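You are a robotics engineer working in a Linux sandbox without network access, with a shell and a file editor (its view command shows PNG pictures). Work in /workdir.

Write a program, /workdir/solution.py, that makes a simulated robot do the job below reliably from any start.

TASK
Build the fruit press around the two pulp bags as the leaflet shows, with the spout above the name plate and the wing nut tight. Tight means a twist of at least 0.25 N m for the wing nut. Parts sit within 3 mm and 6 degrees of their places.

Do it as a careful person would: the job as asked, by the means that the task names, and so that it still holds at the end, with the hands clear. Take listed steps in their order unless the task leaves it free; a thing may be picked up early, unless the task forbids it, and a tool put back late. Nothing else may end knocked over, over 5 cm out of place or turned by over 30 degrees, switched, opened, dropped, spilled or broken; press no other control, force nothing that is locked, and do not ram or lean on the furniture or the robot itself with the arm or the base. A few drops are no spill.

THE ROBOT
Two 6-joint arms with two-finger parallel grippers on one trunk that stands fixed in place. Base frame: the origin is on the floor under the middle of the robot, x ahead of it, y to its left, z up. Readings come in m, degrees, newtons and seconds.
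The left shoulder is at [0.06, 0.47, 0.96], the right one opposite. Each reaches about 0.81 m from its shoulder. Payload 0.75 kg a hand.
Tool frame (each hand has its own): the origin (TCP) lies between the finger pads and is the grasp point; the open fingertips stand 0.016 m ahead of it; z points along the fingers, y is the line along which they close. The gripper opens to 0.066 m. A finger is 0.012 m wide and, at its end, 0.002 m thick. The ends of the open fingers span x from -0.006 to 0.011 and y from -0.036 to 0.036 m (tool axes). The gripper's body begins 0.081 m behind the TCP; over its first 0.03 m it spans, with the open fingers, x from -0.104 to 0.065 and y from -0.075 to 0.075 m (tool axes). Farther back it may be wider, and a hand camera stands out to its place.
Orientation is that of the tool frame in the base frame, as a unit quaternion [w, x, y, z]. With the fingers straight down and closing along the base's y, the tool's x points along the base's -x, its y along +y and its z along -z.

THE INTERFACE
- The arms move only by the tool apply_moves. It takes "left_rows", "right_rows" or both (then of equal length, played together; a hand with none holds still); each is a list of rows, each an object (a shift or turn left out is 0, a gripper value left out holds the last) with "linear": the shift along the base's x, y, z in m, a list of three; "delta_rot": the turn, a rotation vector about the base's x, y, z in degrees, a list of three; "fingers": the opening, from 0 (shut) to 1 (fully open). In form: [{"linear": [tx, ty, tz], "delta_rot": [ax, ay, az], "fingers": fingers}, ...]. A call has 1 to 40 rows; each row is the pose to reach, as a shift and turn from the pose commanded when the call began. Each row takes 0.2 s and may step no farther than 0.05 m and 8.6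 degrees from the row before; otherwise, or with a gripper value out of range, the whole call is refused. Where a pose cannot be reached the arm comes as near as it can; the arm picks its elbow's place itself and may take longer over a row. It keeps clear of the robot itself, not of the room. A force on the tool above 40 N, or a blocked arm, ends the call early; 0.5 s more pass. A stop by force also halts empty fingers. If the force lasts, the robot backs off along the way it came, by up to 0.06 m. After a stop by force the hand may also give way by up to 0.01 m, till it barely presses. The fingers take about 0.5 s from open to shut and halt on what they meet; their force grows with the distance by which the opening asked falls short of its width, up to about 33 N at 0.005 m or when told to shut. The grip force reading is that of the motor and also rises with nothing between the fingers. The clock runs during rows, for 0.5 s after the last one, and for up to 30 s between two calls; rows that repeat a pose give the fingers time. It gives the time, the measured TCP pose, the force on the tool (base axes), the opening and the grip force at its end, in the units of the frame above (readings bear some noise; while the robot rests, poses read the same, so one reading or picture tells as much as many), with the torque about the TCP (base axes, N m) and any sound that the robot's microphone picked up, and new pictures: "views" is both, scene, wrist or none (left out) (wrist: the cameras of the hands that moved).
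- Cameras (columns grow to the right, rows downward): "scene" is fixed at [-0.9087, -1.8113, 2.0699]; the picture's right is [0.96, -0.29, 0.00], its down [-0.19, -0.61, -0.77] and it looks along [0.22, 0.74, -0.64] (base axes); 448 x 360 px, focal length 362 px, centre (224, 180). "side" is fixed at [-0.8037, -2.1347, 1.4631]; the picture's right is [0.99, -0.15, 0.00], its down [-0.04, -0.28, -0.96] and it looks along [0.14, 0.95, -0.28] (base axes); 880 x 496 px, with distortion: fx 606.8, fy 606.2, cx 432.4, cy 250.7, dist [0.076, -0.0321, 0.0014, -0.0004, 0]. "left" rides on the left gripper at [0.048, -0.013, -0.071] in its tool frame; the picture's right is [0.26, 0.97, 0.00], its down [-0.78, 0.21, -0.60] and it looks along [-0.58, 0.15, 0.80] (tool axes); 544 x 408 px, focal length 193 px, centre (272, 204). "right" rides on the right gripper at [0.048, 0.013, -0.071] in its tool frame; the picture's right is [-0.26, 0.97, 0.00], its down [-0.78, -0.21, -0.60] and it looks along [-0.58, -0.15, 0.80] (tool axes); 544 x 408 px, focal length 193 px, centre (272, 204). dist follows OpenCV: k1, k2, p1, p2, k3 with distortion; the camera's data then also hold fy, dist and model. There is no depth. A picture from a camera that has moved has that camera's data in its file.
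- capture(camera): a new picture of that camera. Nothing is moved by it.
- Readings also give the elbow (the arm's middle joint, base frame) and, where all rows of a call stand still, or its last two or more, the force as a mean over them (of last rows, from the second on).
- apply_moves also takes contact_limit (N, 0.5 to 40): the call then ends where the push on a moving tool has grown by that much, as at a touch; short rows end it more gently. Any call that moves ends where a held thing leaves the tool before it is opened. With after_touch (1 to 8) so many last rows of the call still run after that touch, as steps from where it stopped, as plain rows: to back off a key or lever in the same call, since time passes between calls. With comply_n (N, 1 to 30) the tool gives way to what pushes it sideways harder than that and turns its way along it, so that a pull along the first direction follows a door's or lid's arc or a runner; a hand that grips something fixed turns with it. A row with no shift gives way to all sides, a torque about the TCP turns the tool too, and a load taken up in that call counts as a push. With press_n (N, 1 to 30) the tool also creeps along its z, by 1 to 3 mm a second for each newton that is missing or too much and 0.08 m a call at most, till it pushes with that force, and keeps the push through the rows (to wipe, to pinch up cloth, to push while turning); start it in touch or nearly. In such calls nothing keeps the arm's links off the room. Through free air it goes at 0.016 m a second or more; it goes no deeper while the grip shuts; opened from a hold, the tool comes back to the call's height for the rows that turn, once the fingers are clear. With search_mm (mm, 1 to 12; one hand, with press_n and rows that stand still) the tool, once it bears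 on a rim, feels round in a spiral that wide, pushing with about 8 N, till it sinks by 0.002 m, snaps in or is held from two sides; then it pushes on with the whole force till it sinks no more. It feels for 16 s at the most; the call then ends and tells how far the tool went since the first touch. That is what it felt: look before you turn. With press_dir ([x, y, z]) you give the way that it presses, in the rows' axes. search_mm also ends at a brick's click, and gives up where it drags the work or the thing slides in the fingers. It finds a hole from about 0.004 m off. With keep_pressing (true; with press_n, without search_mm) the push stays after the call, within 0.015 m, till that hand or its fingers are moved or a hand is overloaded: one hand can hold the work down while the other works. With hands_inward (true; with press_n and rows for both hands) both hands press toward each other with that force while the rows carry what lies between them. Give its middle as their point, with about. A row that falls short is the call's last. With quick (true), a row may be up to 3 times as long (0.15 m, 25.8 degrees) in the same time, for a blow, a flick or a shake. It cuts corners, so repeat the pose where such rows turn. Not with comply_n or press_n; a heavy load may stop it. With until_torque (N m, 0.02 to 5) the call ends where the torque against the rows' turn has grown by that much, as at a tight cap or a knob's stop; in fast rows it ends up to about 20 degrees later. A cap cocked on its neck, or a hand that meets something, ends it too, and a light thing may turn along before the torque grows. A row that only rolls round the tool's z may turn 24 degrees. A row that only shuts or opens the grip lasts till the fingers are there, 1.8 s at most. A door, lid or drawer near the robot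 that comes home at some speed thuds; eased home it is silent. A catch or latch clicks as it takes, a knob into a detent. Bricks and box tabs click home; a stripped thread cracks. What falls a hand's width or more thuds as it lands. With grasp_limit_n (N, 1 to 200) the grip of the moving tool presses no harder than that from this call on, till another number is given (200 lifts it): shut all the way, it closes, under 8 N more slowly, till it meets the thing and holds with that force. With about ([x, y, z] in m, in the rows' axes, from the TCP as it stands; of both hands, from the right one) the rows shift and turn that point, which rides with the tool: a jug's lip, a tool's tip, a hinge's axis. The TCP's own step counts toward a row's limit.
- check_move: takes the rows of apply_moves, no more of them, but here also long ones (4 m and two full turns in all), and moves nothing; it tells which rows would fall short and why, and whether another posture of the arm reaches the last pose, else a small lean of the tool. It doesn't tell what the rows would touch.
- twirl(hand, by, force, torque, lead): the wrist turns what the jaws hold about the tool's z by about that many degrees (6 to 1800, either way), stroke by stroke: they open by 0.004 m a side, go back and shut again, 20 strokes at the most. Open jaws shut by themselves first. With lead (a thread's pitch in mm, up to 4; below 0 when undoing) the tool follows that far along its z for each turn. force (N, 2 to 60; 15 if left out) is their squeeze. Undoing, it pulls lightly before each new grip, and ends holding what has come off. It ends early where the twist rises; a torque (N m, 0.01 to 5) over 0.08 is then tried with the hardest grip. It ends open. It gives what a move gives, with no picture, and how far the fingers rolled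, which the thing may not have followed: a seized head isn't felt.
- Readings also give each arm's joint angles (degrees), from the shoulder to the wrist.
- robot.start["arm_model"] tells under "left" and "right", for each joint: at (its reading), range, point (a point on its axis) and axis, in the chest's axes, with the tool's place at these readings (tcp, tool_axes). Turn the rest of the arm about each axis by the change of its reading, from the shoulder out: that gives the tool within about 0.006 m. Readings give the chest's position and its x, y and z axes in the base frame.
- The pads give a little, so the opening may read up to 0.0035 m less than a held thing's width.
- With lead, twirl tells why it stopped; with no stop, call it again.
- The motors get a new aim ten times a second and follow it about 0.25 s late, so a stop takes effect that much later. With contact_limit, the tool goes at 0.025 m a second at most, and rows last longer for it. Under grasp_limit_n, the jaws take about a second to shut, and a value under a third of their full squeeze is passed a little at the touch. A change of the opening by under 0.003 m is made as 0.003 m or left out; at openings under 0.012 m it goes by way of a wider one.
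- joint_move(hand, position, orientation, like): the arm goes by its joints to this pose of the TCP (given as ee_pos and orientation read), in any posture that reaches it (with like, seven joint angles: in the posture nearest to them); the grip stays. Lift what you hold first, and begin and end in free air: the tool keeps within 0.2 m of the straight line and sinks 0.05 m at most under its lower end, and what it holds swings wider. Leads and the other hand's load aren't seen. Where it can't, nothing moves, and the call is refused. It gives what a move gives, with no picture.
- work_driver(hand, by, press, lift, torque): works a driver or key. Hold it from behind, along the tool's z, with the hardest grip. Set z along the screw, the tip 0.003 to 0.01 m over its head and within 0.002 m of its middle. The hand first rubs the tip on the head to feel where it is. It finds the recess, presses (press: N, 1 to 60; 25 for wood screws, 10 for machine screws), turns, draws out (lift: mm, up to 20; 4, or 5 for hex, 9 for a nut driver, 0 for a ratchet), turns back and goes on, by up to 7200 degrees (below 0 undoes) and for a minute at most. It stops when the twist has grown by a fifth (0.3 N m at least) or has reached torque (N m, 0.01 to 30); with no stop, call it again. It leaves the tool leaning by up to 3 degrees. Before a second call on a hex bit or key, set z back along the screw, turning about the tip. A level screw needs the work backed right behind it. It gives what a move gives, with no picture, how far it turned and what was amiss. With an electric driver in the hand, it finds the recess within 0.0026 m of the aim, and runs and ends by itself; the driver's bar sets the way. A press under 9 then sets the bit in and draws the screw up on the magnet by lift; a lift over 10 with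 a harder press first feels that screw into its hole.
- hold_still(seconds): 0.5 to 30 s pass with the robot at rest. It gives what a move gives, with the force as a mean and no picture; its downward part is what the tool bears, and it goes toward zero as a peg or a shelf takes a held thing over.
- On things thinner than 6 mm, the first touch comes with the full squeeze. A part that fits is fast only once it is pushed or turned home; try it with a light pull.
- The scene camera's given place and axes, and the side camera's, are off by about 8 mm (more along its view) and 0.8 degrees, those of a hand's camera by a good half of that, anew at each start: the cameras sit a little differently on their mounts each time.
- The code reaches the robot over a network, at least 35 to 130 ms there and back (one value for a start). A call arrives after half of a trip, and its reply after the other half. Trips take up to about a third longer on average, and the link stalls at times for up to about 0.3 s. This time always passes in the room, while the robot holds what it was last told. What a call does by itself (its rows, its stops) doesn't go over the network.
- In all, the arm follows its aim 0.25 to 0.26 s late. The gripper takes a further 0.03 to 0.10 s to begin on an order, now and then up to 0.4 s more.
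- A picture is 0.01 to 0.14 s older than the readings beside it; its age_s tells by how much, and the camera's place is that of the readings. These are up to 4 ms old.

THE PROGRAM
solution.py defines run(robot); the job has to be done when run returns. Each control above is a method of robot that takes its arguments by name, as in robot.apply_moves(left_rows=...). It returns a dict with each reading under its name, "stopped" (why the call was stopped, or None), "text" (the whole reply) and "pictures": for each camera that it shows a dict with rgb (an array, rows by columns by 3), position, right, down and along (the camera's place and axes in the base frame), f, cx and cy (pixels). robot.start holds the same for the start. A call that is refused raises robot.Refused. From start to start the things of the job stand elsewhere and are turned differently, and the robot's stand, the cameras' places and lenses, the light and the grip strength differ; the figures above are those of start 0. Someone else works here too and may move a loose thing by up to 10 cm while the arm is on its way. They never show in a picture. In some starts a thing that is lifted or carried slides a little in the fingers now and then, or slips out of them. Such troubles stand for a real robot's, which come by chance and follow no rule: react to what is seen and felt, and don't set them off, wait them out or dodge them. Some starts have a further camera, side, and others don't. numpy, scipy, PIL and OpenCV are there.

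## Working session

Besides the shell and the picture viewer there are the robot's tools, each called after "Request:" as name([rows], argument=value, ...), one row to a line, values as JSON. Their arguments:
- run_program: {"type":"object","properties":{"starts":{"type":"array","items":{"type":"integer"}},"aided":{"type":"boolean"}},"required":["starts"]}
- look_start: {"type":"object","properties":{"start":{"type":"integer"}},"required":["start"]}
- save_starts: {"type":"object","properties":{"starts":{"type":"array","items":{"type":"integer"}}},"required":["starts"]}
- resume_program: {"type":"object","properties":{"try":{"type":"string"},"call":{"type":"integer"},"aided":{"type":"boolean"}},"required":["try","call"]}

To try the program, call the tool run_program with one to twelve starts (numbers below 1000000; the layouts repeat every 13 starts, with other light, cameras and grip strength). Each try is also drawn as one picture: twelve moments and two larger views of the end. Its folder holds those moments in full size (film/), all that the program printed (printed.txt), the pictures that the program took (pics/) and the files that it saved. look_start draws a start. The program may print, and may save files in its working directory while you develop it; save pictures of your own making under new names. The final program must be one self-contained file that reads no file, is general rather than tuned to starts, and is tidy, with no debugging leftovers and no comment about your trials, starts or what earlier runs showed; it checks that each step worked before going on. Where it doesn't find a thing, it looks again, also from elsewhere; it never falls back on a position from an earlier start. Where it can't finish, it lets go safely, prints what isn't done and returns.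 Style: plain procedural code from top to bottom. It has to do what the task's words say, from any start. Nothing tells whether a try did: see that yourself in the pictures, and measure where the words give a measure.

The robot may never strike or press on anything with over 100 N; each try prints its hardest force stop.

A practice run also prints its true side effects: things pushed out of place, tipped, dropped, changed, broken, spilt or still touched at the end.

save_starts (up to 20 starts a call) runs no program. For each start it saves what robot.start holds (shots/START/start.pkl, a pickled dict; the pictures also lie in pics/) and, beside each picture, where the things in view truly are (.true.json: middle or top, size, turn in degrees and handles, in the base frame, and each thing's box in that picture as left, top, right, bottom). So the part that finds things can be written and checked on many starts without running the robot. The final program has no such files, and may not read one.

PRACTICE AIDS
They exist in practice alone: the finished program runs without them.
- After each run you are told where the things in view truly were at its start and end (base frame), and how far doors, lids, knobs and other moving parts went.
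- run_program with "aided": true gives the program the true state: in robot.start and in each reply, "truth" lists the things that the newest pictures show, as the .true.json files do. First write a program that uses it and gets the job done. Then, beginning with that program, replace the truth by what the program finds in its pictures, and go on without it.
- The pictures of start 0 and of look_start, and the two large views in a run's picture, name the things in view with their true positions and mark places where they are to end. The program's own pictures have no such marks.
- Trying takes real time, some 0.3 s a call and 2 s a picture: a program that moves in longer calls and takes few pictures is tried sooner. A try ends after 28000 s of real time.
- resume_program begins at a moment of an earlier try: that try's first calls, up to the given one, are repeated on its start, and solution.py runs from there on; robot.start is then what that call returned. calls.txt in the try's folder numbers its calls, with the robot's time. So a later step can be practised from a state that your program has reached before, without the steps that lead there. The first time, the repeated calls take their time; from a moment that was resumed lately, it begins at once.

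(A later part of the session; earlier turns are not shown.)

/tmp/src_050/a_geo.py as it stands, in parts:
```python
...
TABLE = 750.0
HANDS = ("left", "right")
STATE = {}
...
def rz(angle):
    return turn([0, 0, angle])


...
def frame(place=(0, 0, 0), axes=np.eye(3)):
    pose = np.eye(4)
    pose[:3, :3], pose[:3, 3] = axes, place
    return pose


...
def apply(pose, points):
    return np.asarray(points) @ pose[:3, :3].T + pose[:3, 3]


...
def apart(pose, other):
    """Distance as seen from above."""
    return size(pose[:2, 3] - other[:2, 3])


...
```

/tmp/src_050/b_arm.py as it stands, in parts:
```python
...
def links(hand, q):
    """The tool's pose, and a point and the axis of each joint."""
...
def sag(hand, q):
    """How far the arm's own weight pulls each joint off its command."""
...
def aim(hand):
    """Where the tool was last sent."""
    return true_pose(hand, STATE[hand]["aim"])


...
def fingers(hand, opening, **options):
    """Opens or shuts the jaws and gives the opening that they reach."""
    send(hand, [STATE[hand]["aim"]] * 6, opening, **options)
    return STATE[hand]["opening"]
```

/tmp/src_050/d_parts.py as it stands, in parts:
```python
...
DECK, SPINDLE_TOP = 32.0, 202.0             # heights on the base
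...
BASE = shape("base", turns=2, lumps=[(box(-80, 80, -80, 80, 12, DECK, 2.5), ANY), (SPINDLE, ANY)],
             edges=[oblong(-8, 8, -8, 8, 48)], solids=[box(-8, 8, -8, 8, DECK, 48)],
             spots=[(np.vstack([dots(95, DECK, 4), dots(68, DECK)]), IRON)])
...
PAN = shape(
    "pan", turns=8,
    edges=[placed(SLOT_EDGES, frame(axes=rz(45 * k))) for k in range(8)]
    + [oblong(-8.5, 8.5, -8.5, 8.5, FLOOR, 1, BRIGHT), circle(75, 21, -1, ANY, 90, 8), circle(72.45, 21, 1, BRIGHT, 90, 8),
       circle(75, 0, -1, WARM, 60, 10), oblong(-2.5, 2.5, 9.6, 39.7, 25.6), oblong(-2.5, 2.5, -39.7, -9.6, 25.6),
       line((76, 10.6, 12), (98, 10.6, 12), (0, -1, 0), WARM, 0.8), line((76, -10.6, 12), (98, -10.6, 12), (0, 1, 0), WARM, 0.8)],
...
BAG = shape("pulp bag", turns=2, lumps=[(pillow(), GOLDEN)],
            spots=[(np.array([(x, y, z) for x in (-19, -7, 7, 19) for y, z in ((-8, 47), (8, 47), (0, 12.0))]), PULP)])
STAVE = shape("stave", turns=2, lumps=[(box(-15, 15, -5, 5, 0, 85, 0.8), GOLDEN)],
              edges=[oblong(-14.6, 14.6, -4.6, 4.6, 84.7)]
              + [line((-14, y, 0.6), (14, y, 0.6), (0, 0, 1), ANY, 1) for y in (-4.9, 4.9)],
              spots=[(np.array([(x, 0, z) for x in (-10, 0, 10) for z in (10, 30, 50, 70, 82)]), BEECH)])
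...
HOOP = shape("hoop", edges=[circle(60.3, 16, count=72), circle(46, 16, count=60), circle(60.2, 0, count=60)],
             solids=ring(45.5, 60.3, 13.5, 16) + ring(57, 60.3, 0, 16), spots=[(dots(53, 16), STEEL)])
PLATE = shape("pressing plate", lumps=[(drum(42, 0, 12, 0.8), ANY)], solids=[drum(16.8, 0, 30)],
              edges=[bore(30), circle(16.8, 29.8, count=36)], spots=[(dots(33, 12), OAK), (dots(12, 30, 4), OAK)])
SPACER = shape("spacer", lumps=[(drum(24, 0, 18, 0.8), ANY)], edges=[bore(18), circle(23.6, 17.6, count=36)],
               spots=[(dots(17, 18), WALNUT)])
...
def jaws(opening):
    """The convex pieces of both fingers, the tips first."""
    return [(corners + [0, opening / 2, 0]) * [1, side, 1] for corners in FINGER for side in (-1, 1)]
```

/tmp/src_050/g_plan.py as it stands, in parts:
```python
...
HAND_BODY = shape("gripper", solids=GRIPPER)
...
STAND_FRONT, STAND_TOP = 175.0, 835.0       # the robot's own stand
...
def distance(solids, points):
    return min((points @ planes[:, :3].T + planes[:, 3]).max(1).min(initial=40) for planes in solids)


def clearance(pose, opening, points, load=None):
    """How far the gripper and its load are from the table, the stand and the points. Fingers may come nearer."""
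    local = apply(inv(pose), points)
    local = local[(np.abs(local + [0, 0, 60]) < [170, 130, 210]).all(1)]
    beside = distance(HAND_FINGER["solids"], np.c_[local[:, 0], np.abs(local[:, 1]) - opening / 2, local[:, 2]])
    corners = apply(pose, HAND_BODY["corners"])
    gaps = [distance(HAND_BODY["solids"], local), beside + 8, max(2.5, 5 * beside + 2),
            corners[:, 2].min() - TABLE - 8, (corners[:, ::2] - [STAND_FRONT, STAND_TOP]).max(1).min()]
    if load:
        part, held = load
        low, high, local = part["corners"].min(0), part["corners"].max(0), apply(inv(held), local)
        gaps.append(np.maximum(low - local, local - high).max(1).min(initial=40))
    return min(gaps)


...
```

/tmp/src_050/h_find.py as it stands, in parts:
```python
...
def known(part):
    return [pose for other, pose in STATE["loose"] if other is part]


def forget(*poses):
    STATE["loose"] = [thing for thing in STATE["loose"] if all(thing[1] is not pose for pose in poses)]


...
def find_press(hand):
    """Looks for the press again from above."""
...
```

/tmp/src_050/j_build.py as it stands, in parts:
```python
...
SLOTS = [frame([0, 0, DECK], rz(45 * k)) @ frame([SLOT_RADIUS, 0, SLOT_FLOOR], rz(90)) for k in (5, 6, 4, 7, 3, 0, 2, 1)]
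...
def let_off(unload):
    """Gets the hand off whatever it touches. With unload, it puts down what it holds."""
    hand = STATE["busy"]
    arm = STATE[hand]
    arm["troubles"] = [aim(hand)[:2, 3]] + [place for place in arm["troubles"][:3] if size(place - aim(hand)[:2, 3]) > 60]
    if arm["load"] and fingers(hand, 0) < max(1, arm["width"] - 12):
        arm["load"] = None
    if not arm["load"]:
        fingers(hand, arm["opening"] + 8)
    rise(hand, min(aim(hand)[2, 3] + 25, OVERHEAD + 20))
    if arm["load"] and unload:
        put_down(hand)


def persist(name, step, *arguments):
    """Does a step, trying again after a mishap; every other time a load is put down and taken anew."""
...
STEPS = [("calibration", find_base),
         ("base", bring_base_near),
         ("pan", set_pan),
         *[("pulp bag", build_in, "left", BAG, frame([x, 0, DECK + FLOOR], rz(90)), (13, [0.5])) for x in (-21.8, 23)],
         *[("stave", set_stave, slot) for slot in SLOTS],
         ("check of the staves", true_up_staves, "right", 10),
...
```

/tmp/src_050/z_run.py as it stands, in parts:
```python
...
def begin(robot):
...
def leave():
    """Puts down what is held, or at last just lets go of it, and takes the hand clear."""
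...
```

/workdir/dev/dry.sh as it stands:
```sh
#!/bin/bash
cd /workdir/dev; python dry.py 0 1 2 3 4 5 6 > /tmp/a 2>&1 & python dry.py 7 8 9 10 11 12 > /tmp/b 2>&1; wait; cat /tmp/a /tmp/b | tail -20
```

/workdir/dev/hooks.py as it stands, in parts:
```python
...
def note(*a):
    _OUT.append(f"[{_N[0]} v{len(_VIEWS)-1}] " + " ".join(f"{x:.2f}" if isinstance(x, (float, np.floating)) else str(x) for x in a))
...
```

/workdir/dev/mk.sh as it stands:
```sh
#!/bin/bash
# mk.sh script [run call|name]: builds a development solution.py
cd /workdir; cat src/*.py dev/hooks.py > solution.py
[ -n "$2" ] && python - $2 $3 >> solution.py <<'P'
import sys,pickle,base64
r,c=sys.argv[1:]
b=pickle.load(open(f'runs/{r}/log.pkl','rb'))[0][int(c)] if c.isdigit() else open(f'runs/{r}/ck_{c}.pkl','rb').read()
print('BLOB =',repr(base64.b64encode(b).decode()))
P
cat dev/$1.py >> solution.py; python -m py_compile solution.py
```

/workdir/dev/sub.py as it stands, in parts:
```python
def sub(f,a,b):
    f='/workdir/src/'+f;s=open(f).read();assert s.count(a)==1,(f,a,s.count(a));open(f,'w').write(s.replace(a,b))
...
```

View /workdir/pics/a.png

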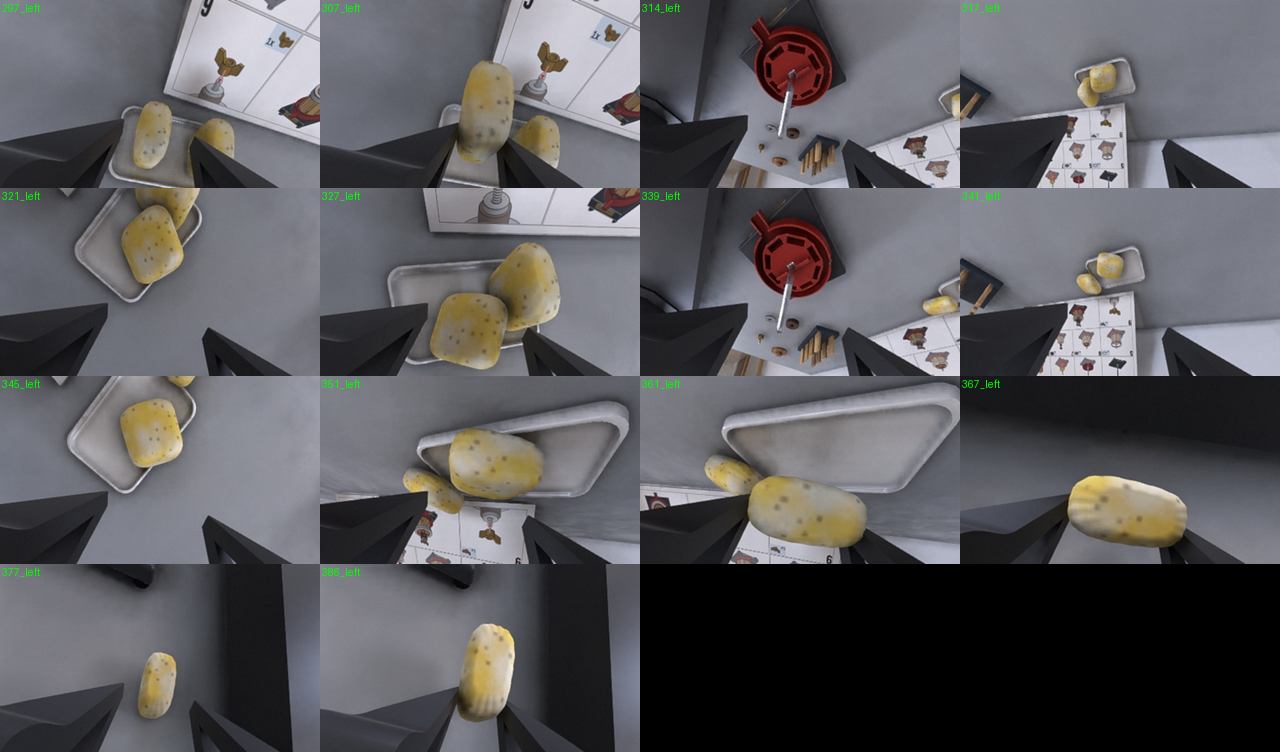

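```bash
cd /workdir; cat > /tmp/ed.py <<'E'
import sys; sys.path.insert(0,'/workdir/dev')
from sub import sub, redo
sub('g_plan.py','''    corners = apply(pose, HAND_BODY["corners"])
    gaps = [distance(HAND_BODY["solids"], local), beside + 8, max(2.5, 5 * beside + 2),
            corners[:, 2].min() - TABLE - 8, (corners[:, ::2] - [STAND_FRONT, STAND_TOP]).max(1).min()]
''','''    body = apply(pose, HAND_BODY["corners"])
    corners = np.vstack([body, apply(pose, np.vstack(jaws(opening)))])
    gaps = [distance(HAND_BODY["solids"], local), beside + 8, max(2.5, 5 * beside + 2),
            body[:, 2].min() - TABLE - 8, (corners[:, ::2] - [STAND_FRONT, STAND_TOP]).max(1).min()]
''')
sub('j_build.py','''    if arm["load"] and fingers(hand, 0) < max(1, arm["width"] - 12):
        arm["load"] = None
''','''    if arm["load"] and fingers(hand, 0) < max(1, arm["width"] - 12):
        arm["load"] = None
        forget(*[pose for pose in known(BAG) if apart(pose, aim(hand)) < 130])      # what fell may have toppled a bag
''')
E
python /tmp/ed.py; cat > dev/s15.py <<'E'
def main(robot):
    begin(robot)
    persist(*STEPS[0])
def run(robot, _run=run):
    _run(robot)
    raise SystemExit(1)
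E
dev/mk.sh s15; awk '{d=$2-p; p=$2; if($1>290 && $1<302) printf "%s:%.1f ", $1, d}' runs/050_start132/calls.txt; echo; tail -24 runs/050_start135/calls.txt | awk '{d=$2-p; p=$2; printf "%s:%.1f ", $1, d}'; ls runs/050_start132/pics | grep png | sort -n | awk -F_ '$1>0{k++; if($1>290 && $1<330) printf "pic%s=call%s ",$1,$1-k}'
```

```text
291:0.9 292:4.5 293:0.8 294:6.4 295:2.9 296:1.6 297:0.9 298:5.4 299:5.2 300:3.0 301:2.0 
909:2435.3 910:3.3 911:0.8 912:3.8 913:1.6 914:0.9 915:3.3 916:4.0 917:1.2 918:0.8 919:1.3 920:0.8 921:0.8 922:0.9 923:0.8 924:0.8 925:0.8 926:0.8 927:2.2 928:2.1 929:1.8 930:4.6 931:5.0 932:0.9 pic291=call242 pic297=call247 pic307=call256 pic314=call262 pic317=call264 pic321=call267 pic327=call272 
```

Request:
run_program(starts=[132,135], aided=true)

```text
start 132: the program crashed; ended at 155 s after 47 calls; force stops 0; side effects: none; picture: runs/051_start132/film.png
truly, at the start (base frame, m): press base middle [0.517, -0.158, 0.851], turned -88.0 degrees; juice pan middle [0.503, 0.026, 0.763], turned -85.0 degrees; pulp bag middle [0.661, 0.065, 0.781], turned 2.0 degrees; pulp bag middle [0.66, 0.125, 0.781], turned 2.0 degrees; basket stave middle [0.557, -0.305, 0.798], turned -72.0 degrees; basket stave middle [0.573, -0.354, 0.798], turned -72.0 degrees; basket stave middle [0.589, -0.404, 0.798], turned -72.0 degrees; basket stave middle [0.605, -0.454, 0.798], turned -72.0 degrees; basket stave middle [0.611, -0.288, 0.798], turned -72.0 degrees; basket stave middle [0.626, -0.337, 0.798], turned -72.0 degrees; basket stave middle [0.642, -0.387, 0.798], turned -72.0 degrees; basket stave middle [0.658, -0.437, 0.798], turned -72.0 degrees; basket hoop middle [0.412, 0.208, 0.758], turned -79.0 degrees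; pressing plate middle [0.552, -0.591, 0.765], turned -64.0 degrees; spacer block middle [0.459, -0.336, 0.759], turned -87.0 degrees; spacer block middle [0.374, -0.297, 0.759], turned -59.0 degrees
truly, at the end (base frame, m): press base middle [0.517, -0.158, 0.851], turned -88.0 degrees; juice pan middle [0.503, 0.026, 0.763], turned -85.0 degrees; pulp bag middle [0.661, 0.065, 0.781], turned 2.0 degrees; pulp bag middle [0.66, 0.125, 0.781], turned 2.0 degrees; basket stave middle [0.557, -0.305, 0.798], turned -72.0 degrees; basket stave middle [0.573, -0.354, 0.798], turned -72.0 degrees; basket stave middle [0.589, -0.404, 0.798], turned -72.0 degrees; basket stave middle [0.605, -0.454, 0.798], turned -72.0 degrees; basket stave middle [0.611, -0.288, 0.798], turned -72.0 degrees; basket stave middle [0.626, -0.337, 0.798], turned -72.0 degrees; basket stave middle [0.642, -0.387, 0.798], turned -72.0 degrees; basket stave middle [0.658, -0.437, 0.798], turned -72.0 degrees; basket hoop middle [0.412, 0.208, 0.758], turned -79.0 degrees; pressing plate middle [0.552, -0.591, 0.765], turned -64.0 degrees; spacer block middle [0.459, -0.336, 0.759], turned -87.0 degrees; spacer block middle [0.374, -0.297, 0.759], turned -59.0 degrees

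start 135: the program crashed; ended at 152 s after 47 calls; force stops 0; side effects: none; picture: runs/051_start135/film.png
truly, at the start (base frame, m): press base middle [0.523, -0.067, 0.851], turned -84.0 degrees; juice pan middle [0.545, 0.111, 0.763], turned -90.0 degrees; pulp bag middle [0.648, 0.262, 0.781], turned 6.0 degrees; pulp bag middle [0.642, 0.321, 0.781], turned 6.0 degrees; basket stave middle [0.591, -0.237, 0.798], turned -97.0 degrees; basket stave middle [0.585, -0.288, 0.798], turned -97.0 degrees; basket stave middle [0.578, -0.34, 0.798], turned -97.0 degrees; basket stave middle [0.572, -0.392, 0.798], turned -97.0 degrees; basket stave middle [0.647, -0.244, 0.798], turned -97.0 degrees; basket stave middle [0.64, -0.295, 0.798], turned -97.0 degrees; basket stave middle [0.634, -0.347, 0.798], turned -97.0 degrees; basket stave middle [0.628, -0.398, 0.798], turned -97.0 degrees; basket hoop middle [0.48, 0.294, 0.758], turned -67.0 degrees; pressing plate middle [0.532, -0.521, 0.765], turned -66.0 degrees; spacer block middle [0.384, -0.112, 0.759], turned -69.0 degrees; spacer block middle [0.38, -0.203, 0.759], turned -86.0 degrees
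truly, at the end (base frame, m): press base middle [0.523, -0.067, 0.851], turned -84.0 degrees; juice pan middle [0.545, 0.111, 0.763], turned -90.0 degrees; pulp bag middle [0.648, 0.262, 0.781], turned 6.0 degrees; pulp bag middle [0.642, 0.321, 0.781], turned 6.0 degrees; basket stave middle [0.591, -0.237, 0.798], turned -97.0 degrees; basket stave middle [0.585, -0.288, 0.798], turned -97.0 degrees; basket stave middle [0.578, -0.34, 0.798], turned -97.0 degrees; basket stave middle [0.572, -0.392, 0.798], turned -97.0 degrees; basket stave middle [0.647, -0.244, 0.798], turned -97.0 degrees; basket stave middle [0.64, -0.295, 0.798], turned -97.0 degrees; basket stave middle [0.634, -0.347, 0.798], turned -97.0 degrees; basket stave middle [0.628, -0.398, 0.798], turned -97.0 degrees; basket hoop middle [0.48, 0.294, 0.758], turned -67.0 degrees; pressing plate middle [0.532, -0.521, 0.765], turned -66.0 degrees; spacer block middle [0.384, -0.112, 0.759], turned -69.0 degrees; spacer block middle [0.38, -0.203, 0.759], turned -86.0 degrees
```

```bash
cd /workdir; cat > dev/s16.py <<'E'
def main(robot):
    begin(robot)
    for h in HANDS:
        a = STATE[h]["angles"]; STATE[h].update(aim=a, command=links(h, a - sag(h, a))[0])
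    STATE["table end"] = -560
    B = [(BASE, frame()), (PAN, frame([0, 0, DECK]))]
    if STATE["press"][1, 3] < -120:     # 132
        STATE.update(press=frame([320, -128, TABLE], rz(163)), built=B, busy="left",
                     loose=[(BAG, frame([661, 65, TABLE + 2], rz(2))), (HOOP, frame([412, 208, TABLE]))])
        STATE["left"].update(load=(BAG, frame()), width=29); let_off(False); steps = (3, 4)
    else:
        B += [(BAG, frame([x, 0, 48], rz(90))) for x in (-22, 22)] + [(STAVE, s) for s in SLOTS] + [(p, frame([0, 0, z])) for p, z in ((HOOP, 107.5), (PLATE, 102), (SPACER, 132))]
        STATE.update(press=frame([335, -113, TABLE], rz(165)), built=B, busy="right", loose=[]); STATE["right"]["troubles"] = [np.array([230., -326])]
        find_press("right"); steps = (18,)
    try:
        for k in steps: note("STEP", k); persist(*STEPS[k])
    except RuntimeError as e:
        print("gave up")
    leave()
def run(robot, _run=run):
    _run(robot)
    raise SystemExit(1)
E
dev/mk.sh s16 051_start135 47; echo built
```

```text
built
```

Request:
resume_program(try="050_start135", call=932, aided=true)

```text
start 135: the program crashed; ended at 2602 s after 45 calls; force stops 0; side effects: none; picture: runs/052_start135/film.png
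truly, at the start (base frame, m): press base middle [0.523, -0.067, 0.851], turned -84.0 degrees; juice pan middle [0.545, 0.111, 0.763], turned -90.0 degrees; pulp bag middle [0.648, 0.262, 0.781], turned 6.0 degrees; pulp bag middle [0.642, 0.321, 0.781], turned 6.0 degrees; basket stave middle [0.591, -0.237, 0.798], turned -97.0 degrees; basket stave middle [0.585, -0.288, 0.798], turned -97.0 degrees; basket stave middle [0.578, -0.34, 0.798], turned -97.0 degrees; basket stave middle [0.572, -0.392, 0.798], turned -97.0 degrees; basket stave middle [0.647, -0.244, 0.798], turned -97.0 degrees; basket stave middle [0.64, -0.295, 0.798], turned -97.0 degrees; basket stave middle [0.634, -0.347, 0.798], turned -97.0 degrees; basket stave middle [0.628, -0.398, 0.798], turned -97.0 degrees; basket hoop middle [0.48, 0.294, 0.758], turned -67.0 degrees; pressing plate middle [0.532, -0.521, 0.765], turned -66.0 degrees; spacer block middle [0.384, -0.112, 0.759], turned -69.0 degrees; spacer block middle [0.38, -0.203, 0.759], turned -86.0 degrees
truly, at the end (base frame, m): press base middle [0.335, -0.113, 0.851], turned -105.0 degrees; juice pan middle [0.324, -0.109, 0.795], turned -105.0 degrees; pulp bag middle [0.314, -0.106, 0.826], turned -104.0 degrees; pulp bag middle [0.356, -0.118, 0.826], turned -106.0 degrees; basket stave middle [0.36, -0.155, 0.829], turned 30.0 degrees; basket stave middle [0.383, -0.126, 0.829], turned 75.0 degrees; basket stave middle [0.348, -0.065, 0.829], turned 165.0 degrees; basket stave middle [0.377, -0.088, 0.829], turned 120.0 degrees; basket stave middle [0.293, -0.137, 0.829], turned -60.0 degrees; basket stave middle [0.323, -0.16, 0.829], turned -15.0 degrees; basket stave middle [0.288, -0.099, 0.829], turned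 -105.0 degrees; basket stave middle [0.311, -0.071, 0.829], turned -150.0 degrees; basket hoop middle [0.335, -0.112, 0.866], turned -68.0 degrees; pressing plate middle [0.336, -0.112, 0.868], turned -6.0 degrees; spacer block middle [0.335, -0.112, 0.91], turned 140.0 degrees; spacer block middle [0.336, -0.112, 0.892], turned -100.0 degrees
```

```bash
cd /workdir; grep "TEXT\|MISHAP\|Err\|room" runs/052_start135/notes.txt | cut -c1-230 | head; awk '{d=$2-p; p=$2; if($1>254 && $1<264) printf "%s:%.1f ", $1, d}' runs/050_start132/calls.txt; dev/mk.sh s16 051_start132 47
```

```text
[66 v4] room 7.88
255:3.2 256:3.3 257:3.2 258:3.2 259:2.1 260:3.2 261:0.8 262:4.0 263:1.8 
```

Request:
resume_program(try="050_start132", call=257, aided=true)

```text
start 132: the program crashed; ended at 1197 s after 155 calls; force stops 0; side effects: none; picture: runs/053_start132/film.png
truly, at the start (base frame, m): press base middle [0.517, -0.158, 0.851], turned -88.0 degrees; juice pan middle [0.503, 0.026, 0.763], turned -85.0 degrees; pulp bag middle [0.661, 0.065, 0.781], turned 2.0 degrees; pulp bag middle [0.66, 0.125, 0.781], turned 2.0 degrees; basket stave middle [0.557, -0.305, 0.798], turned -72.0 degrees; basket stave middle [0.573, -0.354, 0.798], turned -72.0 degrees; basket stave middle [0.589, -0.404, 0.798], turned -72.0 degrees; basket stave middle [0.605, -0.454, 0.798], turned -72.0 degrees; basket stave middle [0.611, -0.288, 0.798], turned -72.0 degrees; basket stave middle [0.626, -0.337, 0.798], turned -72.0 degrees; basket stave middle [0.642, -0.387, 0.798], turned -72.0 degrees; basket stave middle [0.658, -0.437, 0.798], turned -72.0 degrees; basket hoop middle [0.412, 0.208, 0.758], turned -79.0 degrees; pressing plate middle [0.552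, -0.591, 0.765], turned -64.0 degrees; spacer block middle [0.459, -0.336, 0.759], turned -87.0 degrees; spacer block middle [0.374, -0.297, 0.759], turned -59.0 degrees
truly, at the end (base frame, m): press base middle [0.32, -0.128, 0.851], turned -107.0 degrees; juice pan middle [0.31, -0.126, 0.795], turned -107.0 degrees; pulp bag middle [0.676, 0.004, 0.765], turned 94.0 degrees; pulp bag middle [0.341, -0.137, 0.826], turned -107.0 degrees; basket stave middle [0.557, -0.305, 0.798], turned -72.0 degrees; basket stave middle [0.573, -0.354, 0.798], turned -72.0 degrees; basket stave middle [0.589, -0.404, 0.798], turned -72.0 degrees; basket stave middle [0.605, -0.454, 0.798], turned -72.0 degrees; basket stave middle [0.611, -0.288, 0.798], turned -72.0 degrees; basket stave middle [0.626, -0.337, 0.798], turned -72.0 degrees; basket stave middle [0.642, -0.387, 0.798], turned -72.0 degrees; basket stave middle [0.658, -0.437, 0.798], turned -72.0 degrees; basket hoop middle [0.412, 0.208, 0.758], turned -79.0 degrees; pressing plate middle [0.552, -0.591, 0.765], turned -64.0 degrees; spacer block middle [0.459, -0.336, 0.759], turned -87.0 degrees; spacer block middle [0.266, -0.469, 0.759], turned -73.0 degrees
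Mishap at the pulp bag: stopped in row 11 (left hand): the held thing left the tool.
Mishap at the pulp bag: stopped in row 8 (left hand): the held thing left the tool.
Mishap at the pulp bag: the fingers missed the pulp bag.
Mishap at the pulp bag: there is no room to grip the pulp bag.
Mishap at the pulp bag: there is no room to grip the pulp bag.
Mishap at the pulp bag: there is no room to grip the pulp bag.
Mishap at the pulp bag: there is no room to grip the pulp bag.
gave up
```

```bash
cd /workdir; cat dev/final.sh; cat dev/dry.sh; ls src; wc -l src/*; diff -r src /tmp/src_050
```

```text
#!/bin/bash
# builds the clean solution.py
cd /workdir; python - <<'P'
import glob,re
parts=[re.sub(r'(?m)^ *note\(.*\)\n','',open(f).read()).strip('\n') for f in sorted(glob.glob('src/*.py'))]
open('solution.py','w').write('\n\n\n'.join(parts)+'\n')
P
python -m py_compile solution.py; grep -n "note(" solution.py; python -m pyflakes solution.py 2>/dev/null; wc solution.py
#!/bin/bash
cd /workdir/dev; python dry.py 0 1 2 3 4 5 6 > /tmp/a 2>&1 & python dry.py 7 8 9 10 11 12 > /tmp/b 2>&1; wait; cat /tmp/a /tmp/b | tail -20
a_geo.py
b_arm.py
c_see.py
d_parts.py
e_vision.py
f_calib.py
g_plan.py
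h_find.py
i_hand.py
j_build.py
z_run.py
  100 src/a_geo.py
  193 src/b_arm.py
  117 src/c_see.py
   87 src/d_parts.py
  260 src/e_vision.py
  158 src/f_calib.py
   76 src/g_plan.py
  210 src/h_find.py
  236 src/i_hand.py
  264 src/j_build.py
   37 src/z_run.py
 1738 total
diff -r src/g_plan.py /tmp/src_050/g_plan.py
30,31c30
<     body = apply(pose, HAND_BODY["corners"])
<     corners = np.vstack([body, apply(pose, np.vstack(jaws(opening)))])
---
>     corners = apply(pose, HAND_BODY["corners"])
33c32
<             body[:, 2].min() - TABLE - 8, (corners[:, ::2] - [STAND_FRONT, STAND_TOP]).max(1).min()]
---
>             corners[:, 2].min() - TABLE - 8, (corners[:, ::2] - [STAND_FRONT, STAND_TOP]).max(1).min()]
diff -r src/j_build.py /tmp/src_050/j_build.py
230d229
<         forget(*[pose for pose in known(BAG) if apart(pose, aim(hand)) < 130])      # what fell may have toppled a bag
```

```bash
cd /workdir; bash dev/final.sh; (bash dev/dry.sh >/dev/null 2>&1 &) ; cat src/j_build.py src/z_run.py
```

```text
 1726 10961 84582 solution.py


# ---------------------------------------------------------------- building

SLOTS = [frame([0, 0, DECK], rz(45 * k)) @ frame([SLOT_RADIUS, 0, SLOT_FLOOR], rz(90)) for k in (5, 6, 4, 7, 3, 0, 2, 1)]
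PINCHES = [grip_at([0, 5, 77], toward, lean) for toward in (0, 180) for lean in (30, 40, 50, -30, -40, -50)]
ASIDE = 1.2 * np.array([(x, y, 0) for x, y in ((0, 0), (0, 1), (0, -1), (1, 0), (-1, 0), (1, 1), (-1, -1), (1, -1), (-1, 1))])
PITCH = 1.75
TIGHT = 0.45        # N m beyond what the freely running nut takes
TRIES = 6


def seat_pose(hand, place, height=0):
    """The tool's pose with its load that high over a place on the press."""
    return raised(STATE["press"] @ place @ inv(STATE[hand]["load"][1]), height)


def attainable(hand, place, height):
    """A height over a place. For a stave it is lessened as far as the arm's reach demands."""
    while STATE[hand]["load"][0] is STAVE and height > 55 and leeway(hand, seat_pose(hand, place, height + 6)) < -2:
        height -= 4
    return height


def fetch(hand, part, places, height):
    """Brings a part over the one of its places that suits the arm best, and gives that place.
    A part that is held in a way that does not suit is put down and taken anew."""
    use(hand)
    arm, goals = STATE[hand], [STATE["press"] @ place for place in places]
    if not arm["load"]:
        search(hand, *[other for other in KIT[len(STATE["built"]) - 1:] if other is part], thorough=True)
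        if not known(part):
            raise Mishap(f"the {part['name']} is not to be found")
        if part is PAN:     # it will hide the base, so the empty hand looks from where it is to go
            stances = [raised(goals[0] @ grip, 25) for grip in [choose_grip(hand, part, known(part), goals)[1], *part["grips"]]]
            travel(hand, max(stances, key=lambda pose: min(leeway(hand, pose), 0)), OPEN)
            sight_press(look(hand))
        in_the_way = [pose for pose in known(part) if size((middle(part, pose) - STATE["press"][:3, 3])[:2]) < 95]
        pick_up(hand, part, in_the_way or known(part), goals)
    for _ in range(4):
        room, index = easiest(hand, goals, inv(arm["load"][1]), part["width"] + 4, obstacles(built()), part["lift"])
        note("room", room)
        if room > -4 and well_held(hand):
            travel(hand, seat_pose(hand, places[index], attainable(hand, places[index], height) + 6))
            return places[index]
        put_down(hand)
        pick_up(hand, part, known(part)[-1:], goals)
    raise Mishap(f"no grip on the {part['name']} suits")


def line_up(hand, place, height, within):
    """Holds the load that high over its place, by sight of it and of the press."""
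    part = STATE[hand]["load"][0]
    for _ in range(4):
        settle(hand, seat_pose(hand, place, height), within)
        view = look(hand)
        sight_load(view)
        if part is not PAN:
            sight_press(view)
        if not well_held(hand):
            raise Mishap(f"the {part['name']} has slid in the fingers")
        miss = gap(raised(STATE["press"] @ place, height), view["tool"] @ STATE[hand]["load"][1])
        note("miss", miss)
        if size(miss[:2]) < 1.4 * within and size(miss[2:]) < 2.5:
            break


def lower(hand, place, height):
    """Lowers the load to a height over its place. False if it catches, which a stave may show only by sliding."""
    part = STATE[hand]["load"][0]
    sink(hand, seat_pose(hand, place, height))
    if part is STAVE:
        sight_load(look(hand))
    miss = gap(tool_pose(hand) @ STATE[hand]["load"][1], raised(STATE["press"] @ place, height))
    note("down", height, miss)
    return miss[2] < (2.6 if part is STAVE and height else 4.5) and size(miss) < 8


def work_down(hand, place, height, depths, within=0.8, outward=0):
    """Lines the load up at a height and lowers it to the depths. Where it catches, lifts it and tries a little aside."""
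    for aside in ASIDE - [0, outward, 0]:
        line_up(hand, place @ frame(aside), attainable(hand, place @ frame(aside), height), within)
        if all(lower(hand, place @ frame(aside), depth) for depth in depths):
            return
    raise Mishap(f"the {STATE[hand]['load'][0]['name']} does not go down")


def check_seat(hand, part, place):
    """Makes sure that a part is seen at its place. If it is seen askew near by, it counts as loose.
    Nothing but the floor holds a bag in its place."""
    goal, spin = STATE["press"] @ place, 1 if part["turns"] else 0.01
    play, shift, angle = ([3, 3, 0.3, 0.2, 0.2, 8], 2.3, 4.5) if part is BAG else ([1.4, 1.4, 1.4, 1.5, 1.5, 1.8 * spin], 3.2, 6)
    angle += 4 * (part is STAVE)
    for again in (False, True):
        view = close_view(hand, middle(part, goal) + [0, 0, 30]) if again else look(hand)
        sureness, pose = track(view, part, goal, built(), None, play, [5, 5, 5, 6 * play[3], 6 * play[4], 10 * spin])
        miss = gap(pose, goal)
        note("SITS", part["name"], sureness, miss)
        clear_view = again or part is not BAG or tilt(view["camera"]) > 115
        if clear_view and sureness > 0.75 and size(miss[:2]) < shift + 0.6 * again and abs(miss[2]) < 5 and size(miss[3:]) < angle:
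            return
    inspect(view, part, pose)
    raise Mishap(f"the {part['name']} does not sit at its place")


def build_in(hand, part, place, *stages):
    """Builds a part in, working it down stage by stage. A part that was lost over its place may have dropped into it."""
    if STATE[hand]["load"] or not STATE["brought"]:
        place = fetch(hand, part, [place] if part is STAVE else [place @ other for other in part["alike"]], stages[0][0])
        STATE["brought"] = True
        for stage in stages:
            work_down(hand, place, *stage)
        let_go(hand, 3.5)
    STATE["brought"] = False
    check_seat(hand, part, place)
    STATE["built"].append((part, place))


def set_pan():
    """Threads the pan over the spindle and then onto the square key, with its spout above the name plate."""
    if not (STATE["left"]["load"] or STATE["brought"] or base_within(40, 12)):
        bring_base_near()
    over = SPINDLE_TOP - DECK + 6
    build_in("left", PAN, frame([0, 0, DECK]), (over, [over - 14]), (21, [9, 0]))


def set_stave(slot):
    """Brings a stave down a little outward, clear of the bags and the ribs, and then lines it up above its slot."""
    build_in("right", STAVE, slot, (92, [], 1.2, 6), (26, [], 1.2, 7), (16, [6, 0], 0.5))


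def true_up_staves(hand, wall):
    """Pinches any stave upright that has been left leaning in its slot. wall is the thickness of the basket's top."""
    use(hand)
    for attempt in range(8):
        view = view_from_above(hand, STATE["press"][:3, 3])
        sight_press(view)
        things = built()
        fits = [fit(view, STAVE, goal, spread(goal, [0.5, 0.3, 0.7, 4, 0.3, 0.7], goal),
                    [thing for thing in things if thing[1] is not goal]) for part, goal in things if part is STAVE]
        leans = [tilt(found["pose"]) * (found["merit"] > 0.38) for found in fits]
        note("LEANS", np.array(leans))
        if max(leans) < 3 + 0.1 * attempt:
            return
        pinches = [SLOTS[np.argmax(leans)] @ frame([0, -wall / 2, 0]) @ pinch for pinch in PINCHES]
        pinch = pinches[easiest(hand, [STATE["press"] @ pinch for pinch in pinches], frame(), wall + 28, obstacles(things), 25)[1]]
        travel(hand, raised(STATE["press"] @ pinch, 25), wall + 28)
        sight_press(look(hand))
        settle(hand, raised(STATE["press"] @ pinch, 18))
        sink(hand, STATE["press"] @ pinch)
        fingers(hand, wall + 3)
        fingers(hand, wall + 28)
        move(hand, raised(aim(hand), 25), pace=6)
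    raise RuntimeError("a stave keeps leaning")


def thread_on(part, level):
    """Slides a part down the spindle to a level on the press."""
    over = SPINDLE_TOP - level + 5
    build_in("right", part, frame([0, 0, level]), (over, [over - 13, 0]))


def sight_nut(hand):
    """Measures the level and the turn of the nut on the spindle."""
    view = look(hand)
    sight_press(view)
    *below, (_, guess) = built()
    found = fit(view, NUT, guess, spread(guess, [1, 1, 1.5, 1.5, 1.5, 30]), below)
    place = inv(STATE["press"]) @ found["pose"]
    note("NUT", found["merit"], place[:3, 3], tilt(place), yaw(place))
    if found["merit"] < NUT["merit"] or tilt(place) > 6:
        raise Mishap("the wing nut is not seen upright on the spindle")
    STATE["built"][-1] = NUT, frame([0, 0, place[2, 3]], rz(yaw(place)))


def grip_nut(hand):
    """Rolls the open jaws back round the wings and grips the hub between them."""
    def grip():
        sides = [pose @ NUT["grips"][0] for pose in turned(built()[-1][1], 2)]
        return min(sides, key=lambda pose: abs(motor_angles(hand, pose)[5] + 75))

    fingers(hand, OPEN)
    if size(gap(aim(hand), grip())[:3] * [1, 1, 0.4]) > 4:
        travel(hand, raised(grip(), 35))
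        sight_nut(hand)
    move(hand, grip(), pace=6)
    sight_nut(hand)
    settle(hand, grip())
    close_on(hand, NUT, NUT["width"])


def turn_nut(hand, angle, **options):
    """Turns the gripped nut down its thread. False if the torque asked for ended that."""
    axis, start, before = STATE["press"], aim(hand), STATE[hand]["angles"][5]
    screws = [axis @ frame([0, 0, -1.5 * PITCH * a / 360], rz(-a)) @ inv(axis) for a in np.linspace(0, angle, int(angle / 7) + 3)[1:]]
    free = send(hand, [motor_angles(hand, screw @ start) for screw in screws], **options)
    STATE["built"][-1] = NUT, STATE["built"][-1][1] @ frame(axes=rz(before - STATE[hand]["angles"][5]))
    return free


def tighten_nut(hand):
    """Runs the nut down in half turns. Once it bears, goes on in small steps till it is tight."""
    arm, idle = STATE[hand], []
    for _ in range(30):
        grip_nut(hand)
        if turn_nut(hand, 160 - arm["aim"][5], until_torque=0.15):
            idle.append(STATE["reply"][hand + "_ft_torque"][2])
            continue
        while arm["aim"][5] < 160:
            turn_nut(hand, 3)
            twist = STATE["reply"][hand + "_ft_torque"][2] - np.median(idle or [0.15])
            note("TWIST", twist)
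            if twist > TIGHT:
                fingers(hand, OPEN)
                sight_nut(hand)
                if STATE["built"][-1][1][2, 3] > STATE["built"][-2][1][2, 3] + 12:
                    raise RuntimeError("the wing nut is stuck above the washer")
                print(f"The wing nut is down on the washer, tightened with {twist:.2f} N m.")
                return
    raise RuntimeError("the wing nut does not get tight")


def let_off(unload):
    """Gets the hand off whatever it touches. With unload, it puts down what it holds."""
    hand = STATE["busy"]
    arm = STATE[hand]
    arm["troubles"] = [aim(hand)[:2, 3]] + [place for place in arm["troubles"][:3] if size(place - aim(hand)[:2, 3]) > 60]
    if arm["load"] and fingers(hand, 0) < max(1, arm["width"] - 12):
        arm["load"] = None
        forget(*[pose for pose in known(BAG) if apart(pose, aim(hand)) < 130])      # what fell may have toppled a bag
    if not arm["load"]:
        fingers(hand, arm["opening"] + 8)
    rise(hand, min(aim(hand)[2, 3] + 25, OVERHEAD + 20))
    if arm["load"] and unload:
        put_down(hand)


def persist(name, step, *arguments):
    """Does a step, trying again after a mishap; every other time a load is put down and taken anew."""
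    for attempt in range(TRIES):
        try:
            if attempt:
                let_off(attempt % 2 == 0)
                if STATE["built"] and not STATE[STATE["busy"]]["load"]:
                    find_press(STATE["busy"])
            return step(*arguments)
        except (Mishap, STATE["robot"].Refused) as mishap:
            trouble = str(mishap)
            print(f"Mishap at the {name}: {trouble.split(';')[0]}.")
            note("MISHAP", trouble)
    raise RuntimeError(trouble)


STEPS = [("calibration", find_base),
         ("base", bring_base_near),
         ("pan", set_pan),
         *[("pulp bag", build_in, "left", BAG, frame([x, 0, DECK + FLOOR], rz(90)), (13, [0.5])) for x in (-21.8, 23)],
         *[("stave", set_stave, slot) for slot in SLOTS],
         ("check of the staves", true_up_staves, "right", 10),
         ("hoop", build_in, "left", HOOP, frame([0, 0, 107.5]), (42, [], 1.5), (24, [9]), (9, [], 0.8)),
         ("check of the staves", true_up_staves, "right", 17),
         *[(part["name"], thread_on, part, level)
           for part, level in ((PLATE, 102), (SPACER, 132), (SPACER, 150), (WASHER, 168), (NUT, 188))],
         ("tightening", tighten_nut, "right")]


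# ---------------------------------------------------------------- the job

def begin(robot):
    STATE.clear()
    STATE.update(robot=robot, left={}, right={}, values=np.zeros(30), sightings=[], marks={}, misfit=0.0,
                 loose=[], built=[], press=frame(), busy="right", brought=False, step=0)
    take_readings(robot.start)
    for hand in HANDS:
        angles = STATE[hand]["angles"]
        STATE[hand].update(load=None, troubles=[], aim=angles, command=links(hand, angles - sag(hand, angles))[0])


def leave():
    """Puts down what is held, or at last just lets go of it, and takes the hand clear."""
    for attempt in range(4):
        try:
            if attempt >= 2:
                STATE[STATE["busy"]]["load"] = None
            let_off(True)
            return park(STATE["busy"])
        except (Mishap, STATE["robot"].Refused) as mishap:
            print(f"Trouble in getting clear: {mishap}.")


def run(robot):
    begin(robot)
    try:
        while STATE["step"] < len(STEPS):
            note("STEP", STATE["step"], STEPS[STATE["step"]][0], STATE["reply"]["time"])
            persist(*STEPS[STATE["step"]])
            STATE["step"] += 1
        print("The press is built.")
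    except RuntimeError as trouble:
        print(f"Gave up, as {trouble}. Not done: {', '.join(step[0] for step in STEPS[STATE['step']:])}.")
    leave()
```

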